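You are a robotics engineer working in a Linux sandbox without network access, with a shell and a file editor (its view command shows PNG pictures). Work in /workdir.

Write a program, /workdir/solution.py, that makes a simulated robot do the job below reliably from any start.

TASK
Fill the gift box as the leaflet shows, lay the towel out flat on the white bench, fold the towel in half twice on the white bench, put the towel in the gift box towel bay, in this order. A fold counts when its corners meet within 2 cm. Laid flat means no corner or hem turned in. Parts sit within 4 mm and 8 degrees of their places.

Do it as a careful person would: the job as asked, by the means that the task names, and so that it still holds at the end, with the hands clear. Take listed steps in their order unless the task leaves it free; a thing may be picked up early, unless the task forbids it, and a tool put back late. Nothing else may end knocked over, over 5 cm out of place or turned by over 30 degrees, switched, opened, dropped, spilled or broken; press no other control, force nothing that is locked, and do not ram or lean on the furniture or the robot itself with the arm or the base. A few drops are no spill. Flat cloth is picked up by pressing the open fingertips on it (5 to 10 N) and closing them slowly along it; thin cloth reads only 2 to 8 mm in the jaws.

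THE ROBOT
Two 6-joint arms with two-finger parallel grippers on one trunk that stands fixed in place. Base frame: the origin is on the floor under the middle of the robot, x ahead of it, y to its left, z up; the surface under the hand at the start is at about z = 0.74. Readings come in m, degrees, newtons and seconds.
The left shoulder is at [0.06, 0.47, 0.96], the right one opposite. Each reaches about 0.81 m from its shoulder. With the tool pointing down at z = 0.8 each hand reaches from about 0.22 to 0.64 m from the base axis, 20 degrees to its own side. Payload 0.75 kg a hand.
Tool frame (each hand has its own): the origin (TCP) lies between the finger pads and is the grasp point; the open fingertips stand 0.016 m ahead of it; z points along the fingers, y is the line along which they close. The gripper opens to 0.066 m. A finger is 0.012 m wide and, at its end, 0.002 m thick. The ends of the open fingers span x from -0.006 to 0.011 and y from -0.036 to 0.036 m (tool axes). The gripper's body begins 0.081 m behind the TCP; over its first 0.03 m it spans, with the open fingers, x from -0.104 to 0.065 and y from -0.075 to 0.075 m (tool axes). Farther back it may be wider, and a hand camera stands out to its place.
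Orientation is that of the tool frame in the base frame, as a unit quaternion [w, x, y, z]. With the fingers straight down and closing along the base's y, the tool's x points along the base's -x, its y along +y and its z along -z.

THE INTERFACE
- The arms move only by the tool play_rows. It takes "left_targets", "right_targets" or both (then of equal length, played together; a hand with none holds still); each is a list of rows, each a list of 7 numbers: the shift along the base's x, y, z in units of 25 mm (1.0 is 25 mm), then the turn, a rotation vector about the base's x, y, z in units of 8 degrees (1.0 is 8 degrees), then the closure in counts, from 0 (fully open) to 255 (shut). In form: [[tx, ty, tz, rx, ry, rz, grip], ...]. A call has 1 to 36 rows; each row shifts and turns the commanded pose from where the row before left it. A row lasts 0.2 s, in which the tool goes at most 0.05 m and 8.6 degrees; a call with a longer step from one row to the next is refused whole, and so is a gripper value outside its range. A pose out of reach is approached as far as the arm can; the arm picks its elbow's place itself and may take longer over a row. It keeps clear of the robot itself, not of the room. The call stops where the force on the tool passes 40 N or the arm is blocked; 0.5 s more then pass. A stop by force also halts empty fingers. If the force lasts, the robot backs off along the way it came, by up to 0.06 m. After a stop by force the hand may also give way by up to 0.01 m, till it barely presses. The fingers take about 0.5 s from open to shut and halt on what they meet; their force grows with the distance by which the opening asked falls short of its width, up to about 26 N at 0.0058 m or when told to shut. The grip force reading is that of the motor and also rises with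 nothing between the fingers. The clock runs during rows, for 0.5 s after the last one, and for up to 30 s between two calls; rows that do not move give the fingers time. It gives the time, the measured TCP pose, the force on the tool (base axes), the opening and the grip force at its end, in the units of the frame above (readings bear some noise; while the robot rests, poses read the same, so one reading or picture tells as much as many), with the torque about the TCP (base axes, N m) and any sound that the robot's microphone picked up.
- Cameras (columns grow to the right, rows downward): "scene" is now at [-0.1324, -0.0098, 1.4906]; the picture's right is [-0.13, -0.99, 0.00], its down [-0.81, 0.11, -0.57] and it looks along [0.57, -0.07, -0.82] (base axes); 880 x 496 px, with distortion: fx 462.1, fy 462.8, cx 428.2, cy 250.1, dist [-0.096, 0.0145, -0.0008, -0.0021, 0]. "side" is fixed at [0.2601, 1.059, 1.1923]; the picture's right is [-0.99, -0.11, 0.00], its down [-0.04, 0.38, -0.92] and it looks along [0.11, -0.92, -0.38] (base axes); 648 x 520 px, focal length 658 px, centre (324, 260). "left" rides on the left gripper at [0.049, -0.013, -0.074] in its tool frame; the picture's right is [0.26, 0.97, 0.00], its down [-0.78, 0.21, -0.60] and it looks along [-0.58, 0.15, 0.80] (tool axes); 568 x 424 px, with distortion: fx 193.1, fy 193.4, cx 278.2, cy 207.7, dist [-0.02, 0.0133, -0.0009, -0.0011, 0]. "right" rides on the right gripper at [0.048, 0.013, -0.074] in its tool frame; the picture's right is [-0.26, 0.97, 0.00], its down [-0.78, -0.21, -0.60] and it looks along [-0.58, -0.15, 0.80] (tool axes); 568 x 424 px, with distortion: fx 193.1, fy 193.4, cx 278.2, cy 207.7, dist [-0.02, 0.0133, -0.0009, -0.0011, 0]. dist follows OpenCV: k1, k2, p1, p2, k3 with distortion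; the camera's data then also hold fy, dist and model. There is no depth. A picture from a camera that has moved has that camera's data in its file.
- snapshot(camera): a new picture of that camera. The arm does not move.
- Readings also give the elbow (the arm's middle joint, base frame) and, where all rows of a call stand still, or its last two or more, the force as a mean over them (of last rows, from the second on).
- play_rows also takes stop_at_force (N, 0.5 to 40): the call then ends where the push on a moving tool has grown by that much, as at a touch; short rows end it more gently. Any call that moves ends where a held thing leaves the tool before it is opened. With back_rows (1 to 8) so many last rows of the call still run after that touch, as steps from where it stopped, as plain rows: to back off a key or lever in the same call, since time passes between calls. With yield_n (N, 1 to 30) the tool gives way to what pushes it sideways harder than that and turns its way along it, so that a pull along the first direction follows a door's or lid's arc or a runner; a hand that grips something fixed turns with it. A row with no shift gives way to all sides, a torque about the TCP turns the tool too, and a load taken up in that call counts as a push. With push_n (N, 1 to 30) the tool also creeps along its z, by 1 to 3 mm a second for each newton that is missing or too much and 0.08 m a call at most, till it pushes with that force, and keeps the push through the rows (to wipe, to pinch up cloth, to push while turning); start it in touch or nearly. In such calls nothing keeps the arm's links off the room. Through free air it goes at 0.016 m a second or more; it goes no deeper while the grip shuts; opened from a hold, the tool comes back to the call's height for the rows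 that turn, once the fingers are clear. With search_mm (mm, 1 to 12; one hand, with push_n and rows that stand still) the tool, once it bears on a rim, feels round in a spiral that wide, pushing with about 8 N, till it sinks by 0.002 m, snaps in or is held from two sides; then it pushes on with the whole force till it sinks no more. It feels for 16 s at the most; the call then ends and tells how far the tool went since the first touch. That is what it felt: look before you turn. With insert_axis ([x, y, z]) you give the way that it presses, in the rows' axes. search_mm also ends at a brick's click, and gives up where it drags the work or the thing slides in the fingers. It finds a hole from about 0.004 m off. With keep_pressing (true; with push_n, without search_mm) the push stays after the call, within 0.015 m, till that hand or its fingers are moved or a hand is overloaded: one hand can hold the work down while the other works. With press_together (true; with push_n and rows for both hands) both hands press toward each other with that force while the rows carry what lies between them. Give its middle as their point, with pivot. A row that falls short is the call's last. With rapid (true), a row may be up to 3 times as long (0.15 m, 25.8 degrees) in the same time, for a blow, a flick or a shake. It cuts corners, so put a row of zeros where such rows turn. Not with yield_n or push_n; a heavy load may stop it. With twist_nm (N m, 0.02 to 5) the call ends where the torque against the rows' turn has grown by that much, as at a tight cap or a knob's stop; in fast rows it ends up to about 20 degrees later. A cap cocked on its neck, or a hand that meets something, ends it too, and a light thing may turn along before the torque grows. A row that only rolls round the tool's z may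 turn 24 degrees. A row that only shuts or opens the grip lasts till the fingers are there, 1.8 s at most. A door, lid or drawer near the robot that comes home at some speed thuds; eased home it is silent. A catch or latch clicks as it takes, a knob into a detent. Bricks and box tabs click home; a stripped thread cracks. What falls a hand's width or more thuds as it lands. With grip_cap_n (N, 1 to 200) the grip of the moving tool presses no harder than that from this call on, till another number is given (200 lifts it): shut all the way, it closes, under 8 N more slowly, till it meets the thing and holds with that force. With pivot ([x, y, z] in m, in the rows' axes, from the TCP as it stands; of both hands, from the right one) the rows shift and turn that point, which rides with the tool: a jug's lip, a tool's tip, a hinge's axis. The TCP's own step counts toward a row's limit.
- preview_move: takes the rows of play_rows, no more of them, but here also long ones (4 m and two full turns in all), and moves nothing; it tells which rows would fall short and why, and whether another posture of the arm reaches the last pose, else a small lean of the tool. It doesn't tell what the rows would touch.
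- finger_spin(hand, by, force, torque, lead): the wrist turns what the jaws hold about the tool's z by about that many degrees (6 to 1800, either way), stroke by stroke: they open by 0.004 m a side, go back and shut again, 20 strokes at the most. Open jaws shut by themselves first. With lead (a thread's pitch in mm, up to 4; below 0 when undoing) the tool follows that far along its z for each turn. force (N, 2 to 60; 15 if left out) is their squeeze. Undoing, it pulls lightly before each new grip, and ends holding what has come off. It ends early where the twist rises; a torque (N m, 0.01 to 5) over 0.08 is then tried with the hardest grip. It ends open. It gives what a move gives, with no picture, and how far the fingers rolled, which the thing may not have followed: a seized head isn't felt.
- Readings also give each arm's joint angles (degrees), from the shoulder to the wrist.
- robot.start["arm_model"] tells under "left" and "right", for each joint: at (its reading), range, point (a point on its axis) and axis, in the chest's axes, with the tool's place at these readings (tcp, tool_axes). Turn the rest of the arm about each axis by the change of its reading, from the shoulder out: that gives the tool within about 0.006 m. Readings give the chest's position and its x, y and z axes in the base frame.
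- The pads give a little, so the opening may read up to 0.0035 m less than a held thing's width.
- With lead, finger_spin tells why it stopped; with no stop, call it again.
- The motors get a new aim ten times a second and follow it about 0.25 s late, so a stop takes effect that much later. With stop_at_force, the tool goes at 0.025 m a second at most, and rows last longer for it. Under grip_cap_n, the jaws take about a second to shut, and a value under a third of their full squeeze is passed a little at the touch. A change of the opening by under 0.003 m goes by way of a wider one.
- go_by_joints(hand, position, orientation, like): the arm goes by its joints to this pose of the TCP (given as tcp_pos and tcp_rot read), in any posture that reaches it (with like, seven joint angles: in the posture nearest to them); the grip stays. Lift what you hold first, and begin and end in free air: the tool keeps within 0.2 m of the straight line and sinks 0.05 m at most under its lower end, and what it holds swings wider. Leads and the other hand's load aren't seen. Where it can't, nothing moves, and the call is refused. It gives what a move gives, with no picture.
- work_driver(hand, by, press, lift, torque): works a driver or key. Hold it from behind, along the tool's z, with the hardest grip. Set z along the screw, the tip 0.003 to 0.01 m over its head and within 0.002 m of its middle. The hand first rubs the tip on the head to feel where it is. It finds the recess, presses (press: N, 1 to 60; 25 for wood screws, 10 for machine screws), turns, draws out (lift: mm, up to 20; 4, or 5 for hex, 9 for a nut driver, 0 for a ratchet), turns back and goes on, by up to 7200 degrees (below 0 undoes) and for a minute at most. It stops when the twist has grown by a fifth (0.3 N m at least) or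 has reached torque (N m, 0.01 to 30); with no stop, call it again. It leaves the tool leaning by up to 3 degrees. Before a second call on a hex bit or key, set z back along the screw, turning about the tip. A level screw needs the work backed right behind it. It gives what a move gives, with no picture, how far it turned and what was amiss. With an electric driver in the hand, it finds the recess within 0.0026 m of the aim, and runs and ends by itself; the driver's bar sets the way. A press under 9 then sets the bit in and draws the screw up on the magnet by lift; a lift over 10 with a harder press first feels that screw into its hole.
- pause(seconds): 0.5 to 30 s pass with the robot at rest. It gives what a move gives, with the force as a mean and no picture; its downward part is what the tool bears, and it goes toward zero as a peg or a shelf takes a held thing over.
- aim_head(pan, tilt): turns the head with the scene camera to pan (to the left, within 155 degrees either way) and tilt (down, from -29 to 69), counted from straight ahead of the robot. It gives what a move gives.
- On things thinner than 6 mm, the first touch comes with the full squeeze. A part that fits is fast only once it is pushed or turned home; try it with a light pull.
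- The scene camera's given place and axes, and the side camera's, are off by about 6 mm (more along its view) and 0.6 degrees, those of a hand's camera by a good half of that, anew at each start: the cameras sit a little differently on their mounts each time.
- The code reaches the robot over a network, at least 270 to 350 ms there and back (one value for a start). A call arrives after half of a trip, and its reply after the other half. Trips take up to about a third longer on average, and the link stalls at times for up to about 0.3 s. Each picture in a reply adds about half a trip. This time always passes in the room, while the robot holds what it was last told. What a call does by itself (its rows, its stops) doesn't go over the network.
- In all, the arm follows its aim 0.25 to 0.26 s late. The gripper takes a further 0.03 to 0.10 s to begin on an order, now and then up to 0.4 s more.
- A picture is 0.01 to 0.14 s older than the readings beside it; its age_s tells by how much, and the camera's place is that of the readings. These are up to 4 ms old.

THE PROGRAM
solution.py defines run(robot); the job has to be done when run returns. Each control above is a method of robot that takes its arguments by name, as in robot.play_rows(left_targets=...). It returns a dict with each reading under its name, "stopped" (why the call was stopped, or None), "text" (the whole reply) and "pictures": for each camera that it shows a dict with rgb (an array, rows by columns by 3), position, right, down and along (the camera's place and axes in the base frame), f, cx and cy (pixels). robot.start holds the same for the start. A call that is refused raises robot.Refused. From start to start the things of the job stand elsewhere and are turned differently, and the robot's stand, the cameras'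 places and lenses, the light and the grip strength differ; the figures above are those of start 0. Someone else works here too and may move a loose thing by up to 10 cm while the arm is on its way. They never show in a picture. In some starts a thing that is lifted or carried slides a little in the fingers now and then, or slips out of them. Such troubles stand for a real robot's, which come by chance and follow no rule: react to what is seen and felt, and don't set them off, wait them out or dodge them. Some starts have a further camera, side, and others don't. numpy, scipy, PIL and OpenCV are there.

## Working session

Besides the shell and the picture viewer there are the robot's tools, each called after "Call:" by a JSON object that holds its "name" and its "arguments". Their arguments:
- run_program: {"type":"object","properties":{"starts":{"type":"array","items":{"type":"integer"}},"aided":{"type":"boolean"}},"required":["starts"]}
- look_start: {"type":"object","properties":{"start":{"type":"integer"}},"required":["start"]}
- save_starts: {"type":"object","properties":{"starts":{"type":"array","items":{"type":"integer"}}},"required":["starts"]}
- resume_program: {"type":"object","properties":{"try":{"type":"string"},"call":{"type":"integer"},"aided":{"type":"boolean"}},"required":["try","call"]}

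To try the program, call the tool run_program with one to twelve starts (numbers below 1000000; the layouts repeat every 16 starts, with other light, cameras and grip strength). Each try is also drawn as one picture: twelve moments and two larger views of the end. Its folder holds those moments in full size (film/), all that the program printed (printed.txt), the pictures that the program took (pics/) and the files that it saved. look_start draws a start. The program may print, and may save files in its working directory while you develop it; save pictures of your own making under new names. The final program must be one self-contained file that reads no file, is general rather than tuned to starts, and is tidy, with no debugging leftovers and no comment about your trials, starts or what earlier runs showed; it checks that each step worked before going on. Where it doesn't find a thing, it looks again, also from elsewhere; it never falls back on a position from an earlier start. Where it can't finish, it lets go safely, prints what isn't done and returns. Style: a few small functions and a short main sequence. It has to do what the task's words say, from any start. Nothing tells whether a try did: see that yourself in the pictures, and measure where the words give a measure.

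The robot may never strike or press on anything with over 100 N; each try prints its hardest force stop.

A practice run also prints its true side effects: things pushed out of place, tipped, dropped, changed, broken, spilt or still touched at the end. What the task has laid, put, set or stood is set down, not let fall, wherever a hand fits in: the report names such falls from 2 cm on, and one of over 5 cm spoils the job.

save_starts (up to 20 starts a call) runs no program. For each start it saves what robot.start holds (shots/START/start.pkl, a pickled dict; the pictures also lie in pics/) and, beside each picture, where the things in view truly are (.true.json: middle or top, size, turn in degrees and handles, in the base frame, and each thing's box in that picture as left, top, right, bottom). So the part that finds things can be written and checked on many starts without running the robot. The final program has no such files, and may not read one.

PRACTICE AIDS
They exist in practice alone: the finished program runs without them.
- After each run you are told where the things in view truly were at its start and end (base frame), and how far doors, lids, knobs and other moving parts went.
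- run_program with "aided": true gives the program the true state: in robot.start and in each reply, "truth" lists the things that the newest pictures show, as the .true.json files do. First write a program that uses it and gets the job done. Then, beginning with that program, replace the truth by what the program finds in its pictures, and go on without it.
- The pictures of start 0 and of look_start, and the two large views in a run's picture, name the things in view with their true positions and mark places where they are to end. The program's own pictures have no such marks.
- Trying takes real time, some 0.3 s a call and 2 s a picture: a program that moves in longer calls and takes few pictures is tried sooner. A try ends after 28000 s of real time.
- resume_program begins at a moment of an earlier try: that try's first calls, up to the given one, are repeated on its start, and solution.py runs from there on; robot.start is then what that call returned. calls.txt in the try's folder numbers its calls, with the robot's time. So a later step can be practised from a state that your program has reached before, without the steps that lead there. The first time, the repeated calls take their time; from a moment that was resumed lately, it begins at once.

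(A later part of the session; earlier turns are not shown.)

View /workdir/v/a.png

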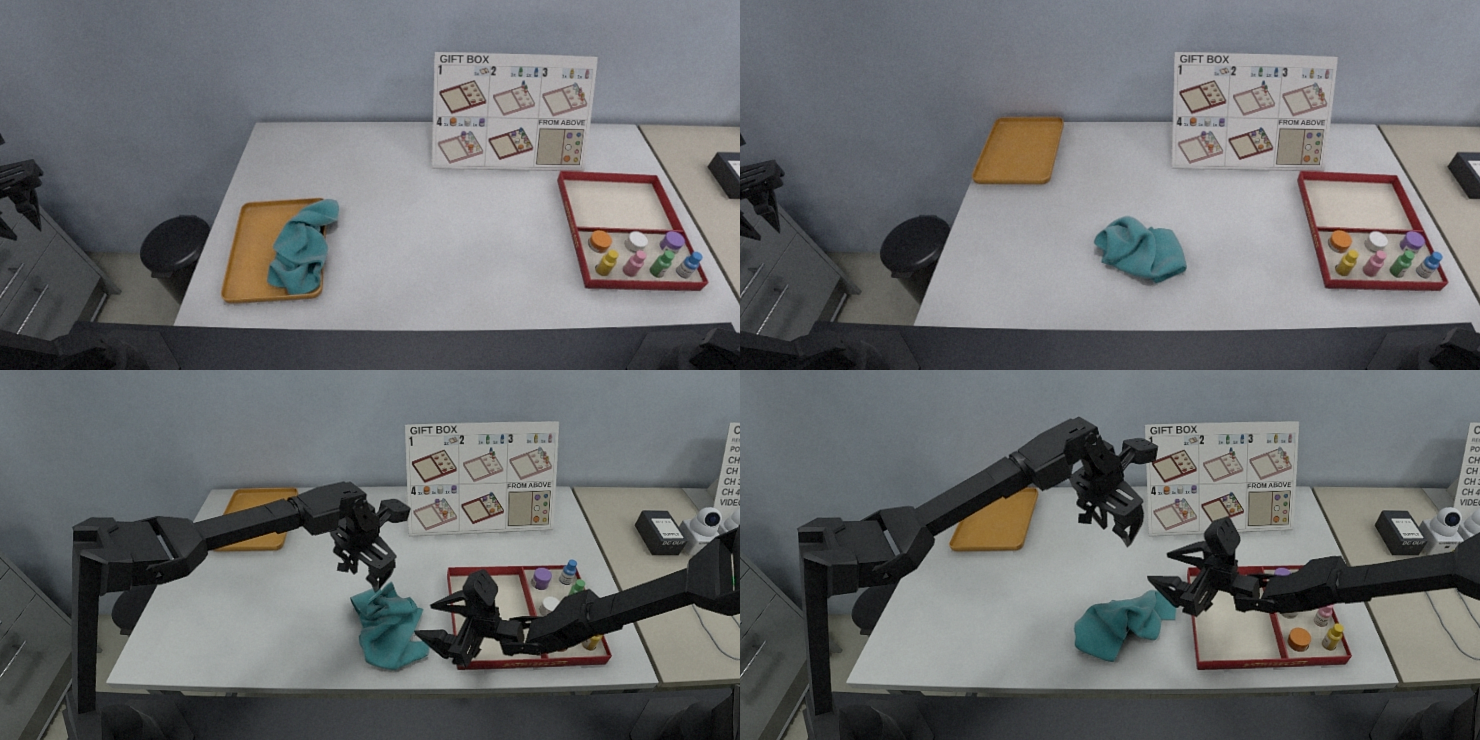

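```bash
cd /workdir; wc -l src/*; cat src/00_head.py src/05_job.py src/10_geometry.py src/20_view.py
```

```text
   11 src/00_head.py
   46 src/05_job.py
   89 src/10_geometry.py
  157 src/20_view.py
  250 src/30_things.py
  208 src/40_robot.py
  190 src/45_bench.py
  224 src/50_parts.py
  193 src/60_cloth.py
  117 src/62_room.py
  107 src/65_hang.py
   77 src/70_spread.py
  127 src/75_fold.py
   75 src/90_main.py
 1871 total
"""Fills the gift box, lays the towel flat, folds it twice and puts it in the box's towel bay."""
import functools
import itertools
import math
from dataclasses import dataclass

import cv2
import numpy as np
from scipy.optimize import least_squares
from scipy.spatial.transform import Rotation

# ---------------------------------------------------------------- the things of the job

BENCH = 0.74
BOX_HALF, BOX_HEIGHT, BOX_WALL = (0.165, 0.133), 0.036, 0.0035
BOX_FLOOR, INSERT_TOP, DIVIDER = 0.005, 0.024, (0.0215, 0.026)
BAY_MIDDLE = np.array([-0.07, 0.0, BOX_FLOOR])
TRAY_HALF, TRAY_HEIGHT = (0.135, 0.105), 0.022
TOWEL_LENGTH, TOWEL_WIDTH, LAYER = 0.432, 0.25, 0.0028
BOX_COLOUR, TRAY_COLOUR, TOWEL_COLOUR = (1, 14, 0.38), (34, 7, 0.45), (186, 18, 0.22)


@dataclass(frozen=True)
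class Kind:
    """A part: its colour, its sections (radius, from, to), the height it is held at and its pocket in the box."""
    name: str
    colour: tuple
    sections: tuple
    held_at: float
    pocket: tuple

    @property
    def radius(self):
        return self.sections[0][0]

    @property
    def height(self):
        return self.sections[-1][2]


BOTTLE = ((0.015, 0.0, 0.058), (0.0105, 0.066, 0.082))
LEAFLET = (  # in the leaflet's order; pockets in the box's axes, x from the towel bay toward the pockets
    Kind("body wash bottle", (131, 25, 0.22), BOTTLE, 0.052, (0.130, 0.031)),
    Kind("shampoo bottle", (212, 12, 0.36), BOTTLE, 0.052, (0.130, 0.093)),
    Kind("bath oil bottle", (46, 7, 0.40), BOTTLE, 0.052, (0.130, -0.093)),
    Kind("lotion bottle", (341, 11, 0.20), BOTTLE, 0.052, (0.130, -0.031)),
    Kind("candle tin", (25, 5.5, 0.50), ((0.023, 0.0, 0.042),), 0.034, (0.062, -0.085)),
    Kind("hand cream jar", None, ((0.021, 0.0, 0.046),), 0.036, (0.062, 0.0)),
    Kind("bath salt jar", (261, 20, 0.25), ((0.021, 0.0, 0.052),), 0.042, (0.062, 0.085)),
)
POCKET_PLAY = 0.001


class Trouble(Exception):
    """A step could not be done."""


# ---------------------------------------------------------------- geometry of the arms

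SIDE = {"left": 1.0, "right": -1.0}
UPPER_ARM, UPPER_ARM_BEND, FOREARM, WRIST_TO_TCP = 0.30594, 11.31, 0.3, 0.2
JOINT_RANGE = np.array([[-170, 170], [-95, 67.5], [14, 168], [-160, 160], [-98, 120], [-168, 168]])
FLANGE = np.array([[0, 0, 1.0], [0, 1, 0], [-1, 0, 0]])
UP = np.array([0, 0, 1.0])


def rot(axis, degrees):
    c, s = math.cos(math.radians(degrees)), math.sin(math.radians(degrees))
    if axis == "x":
        return np.array([[1, 0, 0], [0, c, -s], [0, s, c]])
    if axis == "y":
        return np.array([[c, 0, s], [0, 1, 0], [-s, 0, c]])
    return np.array([[c, -s, 0], [s, c, 0], [0, 0, 1]])


def turned(rotvec_degrees):
    return cv2.Rodrigues(np.radians(np.asarray(rotvec_degrees, float)))[0]


def turn_between(a, b):
    """The rotation vector, in degrees and base axes, that takes orientation a to b."""
    return np.degrees(Rotation.from_matrix(b @ a.T).as_rotvec())


def unit(v):
    return v / np.maximum(np.linalg.norm(v, axis=-1, keepdims=True), 1e-12)


def length(v):
    return float(np.linalg.norm(v))


def bearing(v):
    return math.degrees(math.atan2(v[1], v[0]))


def wrap(degrees, period=360):
    return (degrees + period / 2) % period - period / 2


def at(xy, z):
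    return np.array([xy[0], xy[1], z], float)


def tool(heading, lean=0.0, roll=0.0):
    """Fingers down, leaning toward `heading`; with no roll they close level and across it."""
    return rot("z", heading) @ rot("y", -lean) @ np.diag([-1.0, 1, -1]) @ rot("z", roll)


def shoulder(hand):
    return np.array([0.06, 0.47 * SIDE[hand], 0.96])


def forward(hand, q):
    """The tool's position and orientation at the six joint angles q."""
    mirror = -SIDE[hand]
    waist = rot("z", mirror * q[0])
    elbow = shoulder(hand) + UPPER_ARM * (waist @ rot("y", q[1] + UPPER_ARM_BEND))[:, 2]
    forearm = waist @ rot("y", q[1] + q[2] - 90)
    flange = forearm @ rot("x", mirror * q[3]) @ rot("y", q[4]) @ rot("x", mirror * q[5])
    return elbow + FOREARM * forearm[:, 0] + WRIST_TO_TCP * flange[:, 0], flange @ FLANGE


def inverse(hand, position, orientation):
    """The joint angles for a tool pose; a pose too far away gives the stretched arm."""
    mirror = -SIDE[hand]
    wrist = position - WRIST_TO_TCP * orientation[:, 2] - shoulder(hand)
    span = min(length(wrist), UPPER_ARM + FOREARM - 1e-6)
    at_shoulder = math.acos((UPPER_ARM ** 2 + span ** 2 - FOREARM ** 2) / (2 * UPPER_ARM * span))
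    at_elbow = math.acos((UPPER_ARM ** 2 + FOREARM ** 2 - span ** 2) / (2 * UPPER_ARM * FOREARM))
    lift = math.degrees(math.atan2(length(wrist[:2]), wrist[2]) - at_shoulder) - UPPER_ARM_BEND
    elbow = 180 - math.degrees(at_elbow) + UPPER_ARM_BEND
    w = (rot("z", bearing(wrist)) @ rot("y", lift + elbow - 90)).T @ orientation @ FLANGE.T
    twist, roll = bearing((-w[2, 0], w[1, 0])), bearing((w[0, 2], w[0, 1]))
    bend = math.degrees(math.acos(max(-1.0, min(1.0, w[0, 0]))))
    if abs(twist) > 120:
        twist, bend, roll = wrap(twist + 180), -bend, wrap(roll + 180)
    return np.array([mirror * bearing(wrist), lift, elbow, mirror * twist, bend, mirror * roll])


def joint_margin(hand, position, orientation):
    """Degrees left to the nearest joint limit; below zero, the pose is out of reach."""
    q = inverse(hand, position, orientation)
    return min((q - JOINT_RANGE[:, 0]).min(), (JOINT_RANGE[:, 1] - q).min())


# ---------------------------------------------------------------- pictures

class View:
    """A picture with its camera; `axes` holds the picture's right, down and viewing direction as columns."""

    def __init__(self, picture):
        self.rgb = np.asarray(picture["rgb"])
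        self.eye = np.array(picture["position"], float)
        self.axes = np.array([picture["right"], picture["down"], picture["along"]], float).T
        self.given = (self.eye, self.axes)
        self.lens = np.array([[picture["f"], 0, picture["cx"]],
                              [0, picture.get("fy", picture["f"]), picture["cy"]], [0, 0, 1.0]])
        self.dist = np.array(picture.get("dist", np.zeros(5)), float)

    def project(self, points):
        c = (np.asarray(points, float) - self.eye) @ self.axes
        depth = np.maximum(c[..., 2], 1e-3)
        x, y = c[..., 0] / depth, c[..., 1] / depth
        k1, k2, p1, p2, _ = self.dist
        r2 = np.minimum(x * x + y * y, 4.0)
        gain = 1 + k1 * r2 + k2 * r2 * r2
        u = x * gain + 2 * p1 * x * y + p2 * (r2 + 2 * x * x)
        v = y * gain + p1 * (r2 + 2 * y * y) + 2 * p2 * x * y
        return np.stack([self.lens[0, 0] * u + self.lens[0, 2], self.lens[1, 1] * v + self.lens[1, 2]], -1)

    def rays(self, pixels):
        flat = cv2.undistortPoints(np.asarray(pixels, float).reshape(-1, 1, 2), self.lens, self.dist)[:, 0]
        return unit(np.c_[flat, np.ones(len(flat))] @ self.axes.T).reshape(np.shape(pixels)[:-1] + (3,))

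    def on_level(self, pixels, z):
        rays = self.rays(pixels)
        return self.eye + rays * ((z - self.eye[2]) / np.minimum(rays[..., 2:], -1e-3))

    def sample(self, image, pixels, outside=0.0):
        """The image's values at these pixels, interpolated."""
        flat = np.clip(np.asarray(pixels, np.float32).reshape(-1, 2), -9, 9999)
        grid = np.pad(flat, ((0, -len(flat) % 1024), (0, 0))).reshape(-1, 1024, 2)
        values = cv2.remap(image.astype(np.float32, copy=False), grid, None, cv2.INTER_LINEAR,
                           borderValue=(outside,) * 4)
        return values.reshape((-1,) + image.shape[2:])[:len(flat)].reshape(np.shape(pixels)[:-1] + image.shape[2:])

    def covered_by(self, *bodies):
        """The mask of what the convex hulls of these point sets hide."""
        mask = np.zeros(self.rgb.shape[:2], np.uint8)
        for points in bodies:
            ahead = points[(points - self.eye) @ self.axes[:, 2] > 0.01]
            if len(ahead) > 2:
                hull = cv2.convexHull(np.clip(self.project(ahead), -3000, 3000).round().astype(np.int32))
                cv2.fillConvexPoly(mask, hull, 1)
        return mask > 0

    def colours(self):
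        """The smoothed picture, balanced so that the lit bench is 1 in each channel."""
        smooth = cv2.GaussianBlur(self.rgb.astype(np.float32), (0, 0), 0.7)
        pixels = smooth[::3, ::3].reshape(-1, 3)
        plain = pixels[pixels.min(1) > 0.68 * pixels.max(1)]
        level = plain.min(1)
        white = np.median(plain[level >= np.percentile(level, 80)], axis=0) if len(plain) else smooth.max((0, 1))
        return smooth / np.maximum(white, 1).astype(np.float32)

    def hsv(self):
        return cv2.cvtColor(cv2.GaussianBlur(self.colours, (0, 0), 0.6), cv2.COLOR_RGB2HSV)

    def likeness(self, colour):
        """From 0 to 1, how much each pixel has the colour (hue, hue tolerance, least saturation)."""
        hue, tolerance, saturation = colour
        h, s, v = np.moveaxis(self.hsv, -1, 0)
        return (np.clip(2 - 2 * np.abs(wrap(h - hue)) / (1.33 * tolerance), 0, 1)
                * np.clip(2.5 * s / saturation - 2, 0, 1) * np.clip((s * v - 0.04) / 0.03, 0, 1))

    def robot_mask(self):
        """The robot's own black parts."""
        dark = (self.hsv[..., 2] < 0.36) & (self.hsv[..., 1] * self.hsv[..., 2] < 0.06)
        return grown(opened(dark, 3), 2)


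def disc(radius):
    return cv2.getStructuringElement(cv2.MORPH_ELLIPSE, (2 * radius + 1,) * 2)


def grown(mask, radius):
    return cv2.dilate(mask.astype(np.uint8), disc(radius)) > 0


def opened(mask, radius):
    return cv2.morphologyEx(mask.astype(np.uint8), cv2.MORPH_OPEN, disc(radius)) > 0


def closed(mask, radius):
    return cv2.morphologyEx(mask.astype(np.uint8), cv2.MORPH_CLOSE, disc(radius)) > 0


def blobs(mask, least=1):
    """The mask's connected parts, the largest first."""
    count, labels, stats, _ = cv2.connectedComponentsWithStats(mask.astype(np.uint8))
    order = sorted(range(1, count), key=lambda k: -stats[k, cv2.CC_STAT_AREA])
    return [labels == k for k in order[:12] if stats[k, cv2.CC_STAT_AREA] >= least]


def pixels_of(mask):
    return np.argwhere(mask)[:, ::-1].astype(float)


def image_normals(view, points, tangents, outward):
    """Where outline points fall in the picture, and the outline's outward normals there."""
    pixels = view.project(points)
    normals = unit((view.project(points + 1e-4 * tangents) - pixels)[..., ::-1] * [-1, 1])
    sign = np.sign(((view.project(points + 1e-4 * outward) - pixels) * normals).sum(-1, keepdims=True))
    return pixels, normals * sign


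def find_edges(view, image, outline, reach, hidden, least):
    """Looks across a model outline for edges: in a grey image brighter outside, in a colour image of any kind.

    Returns the edge pixels, their normals and which of them are trustworthy."""
    pixels, normals = image_normals(view, *outline)
    steps = np.arange(-reach - 1.5, reach + 1.6, 0.5)
    profile = view.sample(image, pixels[:, None] + steps[:, None] * normals[:, None], np.nan)
    rise = profile[:, 4:] - profile[:, :-4]
    rise = np.nan_to_num(np.linalg.norm(rise, axis=2) if rise.ndim == 3 else rise)
    steps, rows = steps[2:-2], np.arange(len(pixels))
    peak = 1 + np.argmax((rise * np.exp(-0.5 * (steps / reach) ** 2))[:, 1:-1], 1)
    before, best, after = rise[rows, peak - 1], rise[rows, peak], rise[rows, peak + 1]
    shift = np.clip(0.5 * (before - after) / np.minimum(before - 2 * best + after, -1e-6), -1, 1)
    edges = pixels + (steps[peak] + 0.5 * shift)[:, None] * normals
    good = (best > least) & np.isfinite(profile.reshape(len(pixels), -1)).all(1)
    return edges, normals, good & (view.sample(hidden, edges, 1.0) + view.sample(hidden, pixels, 1.0) == 0)


def fit_outline(view, image, outline_at, spread, reaches, hidden, least):
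    """Fits the parameters of outline_at(x, x0) to the edges; `spread` is their prior about zero.

    The outline is laid out at x0 and carried along to x. Returns x, the share of the visible outline
    that lies on an edge, and the edges found (index, pixel, normal)."""
    x, spread = np.zeros(len(spread)), np.asarray(spread, float)
    for reach in reaches:
        start = x.copy()
        edges, normals, good = find_edges(view, image, outline_at(x, start), reach, hidden, least)

        def misses(y):
            return ((view.project(outline_at(y, start)[0][good]) - edges[good]) * normals[good]).sum(1)

        for _ in range(3):
            miss = misses(x)
            slopes = np.stack([(misses(x + step) - miss) / 0.01 for step in 0.01 * np.diag(spread)], 1)
            weight = 1 / (1 + (4 * miss / reach) ** 2)
            x = x - spread * np.linalg.solve((slopes.T * weight) @ slopes + np.eye(len(x)),
                                             slopes.T @ (weight * miss) + x / spread)
    on_edge = np.flatnonzero(good)[np.abs(misses(x)) < 1.0]
    points = outline_at(x, start)[0]
    visible = np.count_nonzero(view.sample(hidden, view.project(points), 1.0) == 0)
    return x, len(on_edge) / max(visible, 12), (points[on_edge], edges[on_edge], normals[on_edge])
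```

```bash
cd /workdir; cat src/30_things.py src/40_robot.py
```

```text
# ---------------------------------------------------------------- finding the box and the parts

@dataclass
class Frame:
    """Where a rigid thing is: the middle of its underside, and its axes as columns."""
    origin: np.ndarray
    axes: np.ndarray

    def place(self, points):
        return self.origin + np.asarray(points, float) @ self.axes.T

    def local(self, points):
        return (points - self.origin) @ self.axes

    def moved(self, x):
        """Shifted by x[:3] and turned by x[3:] degrees, both in its own axes."""
        return Frame(self.place(x[:3]), self.axes @ turned(x[3:]))

    @property
    def heading(self):
        return bearing(self.axes[:, 0])


def level_frame(xy, heading=0.0, z=BENCH):
    return Frame(at(xy, z), rot("z", heading))


def ring(count, start=0.0, end=2 * math.pi):
    angles = start + (end - start) * (np.arange(count) + 0.5) / count
    return np.stack([np.cos(angles), np.sin(angles), 0 * angles], 1)


def box_outline(eye):
    """The box's edges between dark and light as seen from `eye`: points, tangents, ways to the light side."""
    points, outward = [], []
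    for kind in LEAFLET:
        points.append(at(kind.pocket, INSERT_TOP) + (kind.radius + POCKET_PLAY) * ring(24))
        outward.append(ring(24))
    a, b = BOX_HALF[0] - BOX_WALL, BOX_HALF[1] - BOX_WALL
    for x0, x1, y, floor, light in ((-BOX_HALF[0], *BOX_HALF, 0.0, 1), (-a, DIVIDER[0], b, BOX_FLOOR, -1),
                                    (DIVIDER[1], a, b, INSERT_TOP, -1)):
        corners = np.array([(x0, -y), (x1, -y), (x1, y), (x0, y), (x0, -y)])
        for p, q in zip(corners, corners[1:]):
            normal = light * np.cross(unit(at(q - p, 0)), UP)
            z = floor if (eye[:2] - p) @ normal[:2] > 0 else BOX_HEIGHT
            points.append(at(p, z) + np.linspace(0.08, 0.92, 16)[:, None] * at(q - p, 0))
            outward.append(np.tile(normal, (16, 1)))
    outward = np.vstack(outward)
    return np.vstack(points), np.cross(outward, UP), outward


def part_outline(kind, eye):
    """A part's silhouette and the rims of its sections as seen from `eye`, in its own axes."""
    facing, pieces = math.atan2(eye[1], eye[0]), []
    for number, (radius, low, high) in enumerate(kind.sections):
        half = math.acos(min(radius / max(length(eye[:2]), 1e-6), 1.0))
        for side in ring(2, facing - 2 * half, facing + 2 * half):
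            heights = np.linspace(low + 0.003, high - 0.002, round((high - low) / 0.006))
            pieces += [(radius * side + z * UP, UP, side) for z in heights]
        if number == 0:
            near = ring(14, facing - half, facing + half)
            pieces += [(radius * n + low * UP, np.cross(n, UP), n - UP) for n in near]
        arc = math.pi if number == len(kind.sections) - 1 else 1.8
        rim = ring(round(radius * 500 * arc), facing - arc, facing + arc)
        pieces += [(radius * n + high * UP, np.cross(n, UP), n) for n in rim]
    return tuple(np.array(column) for column in zip(*pieces))


def part_hull(kind, frame, margin=0.0):
    return frame.place(np.vstack([(radius + margin) * ring(12) + z * UP
                                  for radius, low, high in kind.sections for z in (low, high + margin)]))


def block_hull(frame, half, height, margin=0.0):
    x, y = half[0] + margin, half[1] + margin
    return frame.place(list(itertools.product((-x, x), (-y, y), (0, height + margin))))


def fit_frame(view, image, guess, outline, spread, reaches, hidden, least):
    """Refines a frame by its outline(eye); returns it, the share of the outline found, and the edges."""
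    @functools.lru_cache(1)
    def laid_out(x0):
        return outline(guess.moved(np.array(x0)).local(view.eye))

    def outline_at(x, x0):
        frame, (points, tangents, outward) = guess.moved(x), laid_out(tuple(x0))
        return frame.place(points), tangents @ frame.axes.T, outward @ frame.axes.T

    x, share, (points, pixels, normals) = fit_outline(view, image, outline_at, spread, reaches, hidden, least)
    frame = guess.moved(x)
    return frame, share, (frame.local(points), pixels, normals)


def fit_box(view, guess, spread, reaches, hidden=False):
    return fit_frame(view, view.colours[..., 1], guess, box_outline, spread, reaches, view.robot_mask | hidden, 0.1)


def part_image(view, kind):
    """The picture in which a part's edges are sought: its colours, and how like the part's they are."""
    shades = np.sqrt(np.maximum(view.colours, 0))
    return shades if kind.colour is None else np.dstack([shades, 0.12 * view.likeness(kind.colour)])


def fit_part(view, kind, guess, spread, hidden=False, reaches=(4, 3, 2, 2)):
    return fit_frame(view, part_image(view, kind), guess, functools.partial(part_outline, kind), spread, reaches,
                     hidden | np.zeros(view.rgb.shape[:2], bool), 0.02)


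def part_scores(view, kind, frames, hidden=False):
    """How well a part's outline and colour show at each of these frames, from 0 to 1."""
    points, tangents, outward = part_outline(kind, frames[len(frames) // 2].local(view.eye))
    origins, axes = np.array([f.origin for f in frames]), np.array([f.axes.T for f in frames])
    pixels, normals = image_normals(view, origins[:, None] + points @ axes, tangents @ axes, outward @ axes)
    shades = np.sqrt(np.maximum(view.colours, 0))
    across = np.stack([view.sample(shades, pixels + k * normals) for k in (-3, -1, 1, 3)])
    step = np.linalg.norm(across[2] - across[1], axis=-1)
    ramp = np.linalg.norm(across[3] - across[0], axis=-1)
    score = np.clip(np.minimum(step, 1.7 * step - 0.45 * ramp) / 0.05, 0, 1)
    if kind.colour is None:
        score *= view.sample(view.hsv[..., 1] < 0.16, pixels - 3 * normals)
    else:
        like = view.likeness(kind.colour)
        inside, outside = view.sample(like, pixels - 2 * normals), view.sample(like, pixels + 2 * normals)
        score = 0.4 * score + 0.6 * inside * (1 - 0.6 * outside)
    seen = view.sample(hidden | np.zeros(view.rgb.shape[:2], bool), pixels, 1.0) == 0
    return (score * seen).sum(1) / np.maximum(seen.sum(1), 0.6 * len(points))


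def search_part(view, kind, guess, reach, step, hidden=False):
    """The best of the places around `guess`, shifted level, and its score."""
    shifts = np.arange(-reach, reach + step / 2, step)
    frames = [Frame(guess.origin + [x, y, 0], guess.axes) for x in shifts for y in shifts]
    scores = part_scores(view, kind, frames, hidden)
    return frames[int(np.argmax(scores))], float(scores.max())


class Plan:
    """A grid on the bench as seen from above: rows run along x, columns along y."""
    CELL, CORNER, SHAPE = 0.0025, np.array([0.12, -0.78]), (330, 624)

    @classmethod
    def cells(cls, xy):
        """As picture coordinates: column, row."""
        return ((np.asarray(xy)[..., :2] - cls.CORNER) / cls.CELL)[..., ::-1]

    @classmethod
    def places(cls, cells):
        return cls.CORNER + np.asarray(cells, float)[..., ::-1] * cls.CELL

    @classmethod
    def grid(cls):
        return cls.places(np.stack(np.meshgrid(np.arange(cls.SHAPE[1]), np.arange(cls.SHAPE[0])), -1))

    @classmethod
    def of(cls, view, image, z=BENCH):
        """The image as it would lie on the level z."""
        return view.sample(image, view.project(np.dstack([cls.grid(), np.full(cls.SHAPE, z)])))

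    @classmethod
    def area(cls, points):
        """The mask of these points' convex hull."""
        mask = np.zeros(cls.SHAPE, np.uint8)
        cv2.fillConvexPoly(mask, cv2.convexHull(cls.cells(points).round().astype(np.int32)), 1)
        return mask > 0


def find_box(view, hidden=False):
    """The box anywhere on the bench, or None."""
    red = Plan.of(view, view.likeness(BOX_COLOUR), BENCH + 0.8 * BOX_HEIGHT)
    red = cv2.resize(red, None, fx=0.5, fy=0.5, interpolation=cv2.INTER_AREA)
    offsets = (np.stack(np.meshgrid(np.arange(-48, 49), np.arange(-48, 49), indexing="ij"), -1)) * 2 * Plan.CELL
    found = []
    for heading in range(0, 360, 5):
        x, y = np.moveaxis(offsets @ rot("z", heading)[:2, :2], -1, 0)
        depth = np.minimum(BOX_HALF[0] - np.abs(x), BOX_HALF[1] - np.abs(y))
        walls = (np.abs(depth) < 0.008) | ((depth > 0) & (np.abs(x - np.mean(DIVIDER)) < 0.008))
        match = cv2.filter2D(red, -1, np.where(walls, 1.0, -0.15 * (depth > 0)).astype(np.float32),
                             borderType=cv2.BORDER_CONSTANT)
        _, score, _, cell = cv2.minMaxLoc(match)
        found.append((score, heading, Plan.places(2 * np.array(cell) + 0.5)))
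    fits = [fit_box(view, level_frame(xy, heading), (0.01, 0.01, 0.004, 0.4, 0.4, 4), (6, 4, 3, 2), hidden)
            for _, heading, xy in sorted(found, key=lambda f: -f[0])[:3]]
    best = max(fits, key=lambda fit: fit[1])
    return best if best[1] > 0.55 else None


def bench_mask(view):
    """The part of the plan that is the white bench, with whatever stands on it."""
    hsv = Plan.of(view, view.hsv)
    pale = opened((hsv[..., 2] > 0.62) & (hsv[..., 1] < 0.11), 2)
    middle = Plan.area(np.array([(0.3, -0.15), (0.3, 0.2), (0.6, 0.2), (0.6, -0.15)]))
    return Plan.area(Plan.places(pixels_of(max(blobs(pale), key=lambda part: (part & middle).sum()))))


def bright_discs(view, radius, z):
    """For each place of the plan, how much a pale disc on the level z stands out there on all sides."""
    grey = cv2.GaussianBlur(Plan.of(view, view.colours.min(2), z), (0, 0), 0.8)
    total = np.zeros(Plan.SHAPE, np.float32)
    for way in ring(20)[:, :2] / Plan.CELL:
        inside, outside = (np.roll(grey, np.round(r * way).astype(int), (0, 1)) for r in (radius - 0.005, radius + 0.005))
        total += np.clip((inside - outside) / 0.05, -1, 1) * (inside > 0.6) / 20
    return total


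def part_candidates(view, kind, allowed):
    """Places of the plan where a part may be: patches of its colour, or for a white one, its bright lid."""
    if kind.colour is None:
        evidence = bright_discs(view, kind.radius, BENCH + kind.height) * allowed
    else:
        evidence = cv2.GaussianBlur(Plan.of(view, view.likeness(kind.colour), BENCH + kind.height / 2) * allowed,
                                    (0, 0), 5)
    for _ in range(5):
        _, peak, _, cell = cv2.minMaxLoc(evidence)
        if peak < 0.1:
            return
        cv2.circle(evidence, cell, 16, 0, -1)
        yield Plan.places(cell)


def find_standing(view, kind, allowed, hidden=False):
    """An upright part anywhere in the allowed part of the plan: its frame and score."""
    found = [search_part(view, kind, level_frame(xy), 0.021 if kind.colour else 0.006, 0.003, hidden)
             for xy in part_candidates(view, kind, allowed)]
    if not found:
        return None, 0.0
    return search_part(view, kind, max(found, key=lambda f: f[1])[0], 0.003, 0.001, hidden)


def fit_rectangle(evidence, half):
    """The level frame of the rectangle of this size that holds the most evidence in the plan, and its mean there."""
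    coarse = cv2.resize(evidence.astype(np.float32), None, fx=0.5, fy=0.5, interpolation=cv2.INTER_AREA)
    span = np.arange(-round(length(half) / Plan.CELL / 2) - 3, round(length(half) / Plan.CELL / 2) + 4)
    offsets, found = np.stack(np.meshgrid(span, span, indexing="ij"), -1) * 2 * Plan.CELL, []
    for heading in range(-90, 90, 2):
        depth = (half - np.abs(offsets @ rot("z", heading)[:2, :2])).min(2)
        shape = np.clip(0.5 + depth / 0.02, 0, 1).astype(np.float32)
        _, score, _, cell = cv2.minMaxLoc(cv2.filter2D(coarse, -1, shape / shape.sum(), borderType=cv2.BORDER_CONSTANT))
        found.append((score, heading, Plan.places(2 * np.array(cell) + 0.5)))
    score, heading, xy = max(found, key=lambda f: f[0])
    return level_frame(xy, heading), score


def find_tray(view):
    """The towel's tray, or None."""
    orange = view.likeness(TRAY_COLOUR)
    unknown = view.robot_mask | grown(view.likeness(TOWEL_COLOUR) > 0.3, 2)
    frame, score = fit_rectangle(Plan.of(view, (2 * orange - 1) * ~unknown, BENCH + TRAY_HEIGHT / 2), TRAY_HALF)
    return frame if score > 0.15 else None


# ---------------------------------------------------------------- moving the robot

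FULL_GAP, FINGERTIP, PAD_MIDDLE = 0.066, 0.016, 0.003
GRIPPER_BODY = np.array([*itertools.product((-0.04, 0.04), (-0.075, 0.075), [-0.081]), (0.066, 0, -0.07), (-0.104, 0, -0.081)])
PARKED = {"left": Frame(np.array([0.25, 0.62, 1.02]), tool(30)), "right": Frame(np.array([0.24, -0.66, 1.02]), tool(-30))}


class Arm:
    """One arm: its last readings, and the errors of its joints' zeros and of its camera's mount."""

    def __init__(self, hand, reply):
        self.hand, self.closure = hand, 0
        self.offsets, self.mount, self.aim = np.zeros(6), np.zeros(6), None
        self.read(reply)

    def read(self, reply):
        w, x, y, z = reply[self.hand + "_tcp_rot"]
        self.reading = Frame(np.array(reply[self.hand + "_tcp_pos"]), Rotation.from_quat([x, y, z, w]).as_matrix())
        self.joints = np.delete(reply[self.hand + "_joint angles"], 2)
        self.gap, self.force = reply[self.hand + "_finger_gap"], np.array(reply[self.hand + "_force"])

    def corrected(self, read, joints, mount=np.zeros(6)):
        """Where a frame that rides on the gripper truly is."""
        (p, r), (true_p, true_r) = forward(self.hand, joints), forward(self.hand, joints + self.offsets)
        return Frame(true_p + true_r @ (r.T @ (read.origin - p) + mount[:3]), true_r @ turned(mount[3:]) @ r.T @ read.axes)

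    @property
    def pose(self):
        return self.corrected(self.reading, self.joints)

    def solve(self, pose):
        return inverse(self.hand, pose.origin, pose.axes)

    def reaches(self, pose, margin=0.0):
        """Whether the joints allow this pose, and the gripper's body keeps off the robot's own platform."""
        x, _, z = pose.place(GRIPPER_BODY).T
        if np.any((x < np.where(z < 0.835, 0.18, 0.148) + 0.002 * margin) & (z < 0.9)):
            return False
        return joint_margin(self.hand, pose.origin, pose.axes) > margin

    def azimuth(self, position):
        return bearing(position[:2] - shoulder(self.hand)[:2])

    def between(self, a, b, share):
        """A pose on the straight way from a to b; a wide turn goes the way that the wrist allows."""
        if length(turn_between(a.axes, b.axes)) > 100:
            middle = Frame((a.origin + b.origin) / 2, forward(self.hand, (self.solve(a) + self.solve(b)) / 2)[1])
            a, b, share = (a, middle, 2 * share) if share < 0.5 else (middle, b, 2 * share - 1)
        return Frame(a.origin + share * (b.origin - a.origin), turned(share * turn_between(a.axes, b.axes)) @ a.axes)

    def softness(self, q):
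        """Degrees by which each joint sags under the arm's weight, and by which friction lets it trail."""
        position, axes = forward(self.hand, q)
        reach = length((position - 0.15 * axes[:, 2] - shoulder(self.hand))[:2])
        return (np.array([0, 3.1 * reach - 0.33, 0.5, 0, 0.15, 0]),
                np.array([0.27, 0.27 + 1.1 * reach, 0.4, 0.1, 0.12, 0.25]))

    def aims(self, poses):
        """The joint aims from here through these poses, each led by the sag and the friction to be overcome."""
        rest = self.solve(self.pose) - self.offsets
        sag, band = self.softness(rest)
        lead = 0 * band if self.aim is None else np.clip(self.aim + sag - rest, -band - 0.3, band + 0.3)
        aims = [rest + lead - sag]
        for pose in poses:
            q = self.solve(pose) - self.offsets
            sag, band = self.softness(q)
            moves = np.abs(q - rest) > 0.05
            lead, rest = np.where(moves, band * np.sign(q - rest), lead), np.where(moves, q, rest)
            aims.append(q + lead - sag)
        return aims

    def rows(self, aims, closures):
        steps = [forward(self.hand, q) for q in aims]
        return [[*((q - p) / 0.025).tolist(), *(turn_between(r, s) / 8).tolist(), int(closure)]
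                for (p, r), (q, s), closure in zip(steps, steps[1:], closures)]


def shifted(pose, shift):
    return Frame(pose.origin + shift, pose.axes)


def at_height(pose, z):
    return Frame(at(pose.origin, z), pose.axes)


def closure_for(gap):
    return round(255 * (1 - min(max(gap / FULL_GAP, 0), 1)))


class Robot:
    """The robot in true coordinates."""

    def __init__(self, controls):
        self.controls = controls
        self.arms = {hand: Arm(hand, controls.start) for hand in SIDE}
        self.left, self.right = self.arms["left"], self.arms["right"]
        self.head_error = np.zeros(6)

    def call(self, control, **arguments):
        reply = getattr(self.controls, control)(**arguments)
        for arm in self.arms.values():
            arm.read(reply)
        return reply["stopped"]

    def move(self, ways, speed=0.17, turn_rate=32.0, settle=0, gap=None, may_stop=False, **options):
        """Takes each arm through its list of poses, all in step. With `gap`, the fingers go there on the way."""
        ways = {arm: [arm.pose] + list(way) for arm, way in ways.items()}
        spans = np.max([[max(length(b.origin - a.origin) / speed, length(turn_between(a.axes, b.axes)) / turn_rate, 1e-3)
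                         for a, b in zip(way, way[1:])] for way in ways.values()], axis=0)
        steps = np.minimum(np.arange(1, math.ceil(spans.sum() / 0.2) + 2), 2)
        clock = np.cumsum(np.minimum(steps, steps[::-1]), dtype=float)
        marks = np.interp(clock / clock[-1] * spans.sum(), np.r_[0, np.cumsum(spans)], np.arange(len(spans) + 1))
        marks = np.r_[marks, [marks[-1]] * settle]
        plans = {}
        for arm, way in ways.items():
            legs = np.minimum(marks.astype(int), len(spans) - 1)
            poses = [arm.between(way[leg], way[leg + 1], mark - leg) for leg, mark in zip(legs, marks)]
            if not all(arm.reaches(pose, -2.4) for pose in poses[len(poses) // 4:]):
                raise Trouble(f"a pose is out of the {arm.hand} arm's reach")
            goal = arm.closure if gap is None else closure_for(gap)
            plans[arm] = arm.aims(poses), np.linspace(arm.closure, goal, len(poses) + 1)[1:].round()
        stopped = self.play(plans, **options)
        if stopped and not may_stop:
            raise Trouble(f"the move was stopped ({stopped})")
        return stopped

    def swing(self, goals, **options):
        """Takes the arms to these poses with every joint turning evenly."""
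        ends = {arm: (arm.solve(arm.pose), arm.solve(goal)) for arm, goal in goals.items()}
        self.move({arm: [Frame(*forward(arm.hand, q)) for q in np.linspace(*ends[arm], 13)[1:]] for arm in goals},
                  **options)

    def play(self, plans, **options):
        rows = {arm: arm.rows(*plan) for arm, plan in plans.items()}
        count = len(next(iter(rows.values())))
        for first in range(0, count, 36):
            stopped = self.call("play_rows", **{arm.hand + "_targets": r[first:first + 36] for arm, r in rows.items()},
                                **options)
            last = min(first + 36, count)
            for arm, (aims, closures) in plans.items():
                arm.closure, arm.aim = closures[last - 1], arm.solve(arm.reading) if stopped else aims[last]
            if stopped:
                return stopped
        return None

    def grip(self, arms, gap, rows=1, **options):
        """Takes the fingers of these arms to a gap, over so many rows."""
        goal, targets = closure_for(gap), {}
        for arm in arms:
            closures = np.linspace(arm.closure, goal, rows + 1)[1:].round()
            targets[arm.hand + "_targets"] = [[0, 0, 0, 0, 0, 0, int(c)] for c in (*closures, goal)]
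            arm.closure = goal
        return self.call("play_rows", **targets, **options)

    def settle_at(self, goals, tolerance=0.001, tries=4, **options):
        """Brings the arms to these poses as nearly as their friction allows."""
        for _ in range(tries):
            ways = {arm: [goal] for arm, goal in goals.items() if length(goal.origin - arm.pose.origin) > tolerance}
            if not ways:
                return
            self.move(ways, speed=0.06, **options)

    def travel(self, arm, goal, level, **options):
        """Up to the level, across, and down to the goal."""
        here = arm.pose
        way = [at_height(pose, max(level, pose.origin[2])) for pose in (here, goal)]
        self.move({arm: way + [goal]}, **options)

    def park(self, *arms):
        """Takes the arms up and out of the scene camera's view."""
        ways = {arm: [self.lifted(arm), PARKED[arm.hand]] for arm in arms or self.arms.values()
                if length(arm.pose.origin - PARKED[arm.hand].origin) > 0.03}
        if ways:
            self.move(ways, speed=0.2)

    @staticmethod
    def lifted(arm):
        return at_height(arm.pose, max(arm.pose.origin[2], BENCH + 0.14))

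    def look(self, camera):
        view = View(self.controls.snapshot(camera=camera)["pictures"][camera])
        view.camera, view.joints = camera, self.arms[camera].joints if camera in self.arms else None
        return self.aligned(view)

    def aligned(self, view):
        """Gives the view its camera's true place, as far as that is known."""
        if view.camera in self.arms:
            arm = self.arms[view.camera]
            camera = arm.corrected(Frame(*view.given), view.joints, arm.mount)
        else:
            camera = Frame(*view.given).moved(self.head_error)
        view.eye, view.axes = camera.origin, camera.axes
        return view


def gripper_points(hand, gap):
    """Points on the gripper's underside and flanks, in tool axes."""
    points = []
    for back in (0, 0.008, 0.018, 0.03, 0.042, 0.055, 0.07, 0.085):
        for x in (-0.003 - 0.15 * back, 0.003, 0.008 + 0.2 * back):
            for y in np.linspace(gap / 2, gap / 2 + min(0.002 + 0.43 * back, 0.035), 3):
                points += [(x, y, FINGERTIP - back), (x, -y, FINGERTIP - back)]
    points += itertools.product(np.linspace(-0.04, 0.04, 5), np.linspace(-0.075, 0.075, 9), [-0.081])
    points += itertools.product((-0.104, -0.08, -0.06), (-0.025, 0, 0.025), [-0.081])
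    points += itertools.product((0.038, 0.052, 0.066), -0.013 * SIDE[hand] + np.array([-0.015, 0, 0.015]), (-0.07, -0.09))
    return np.array(points)
```

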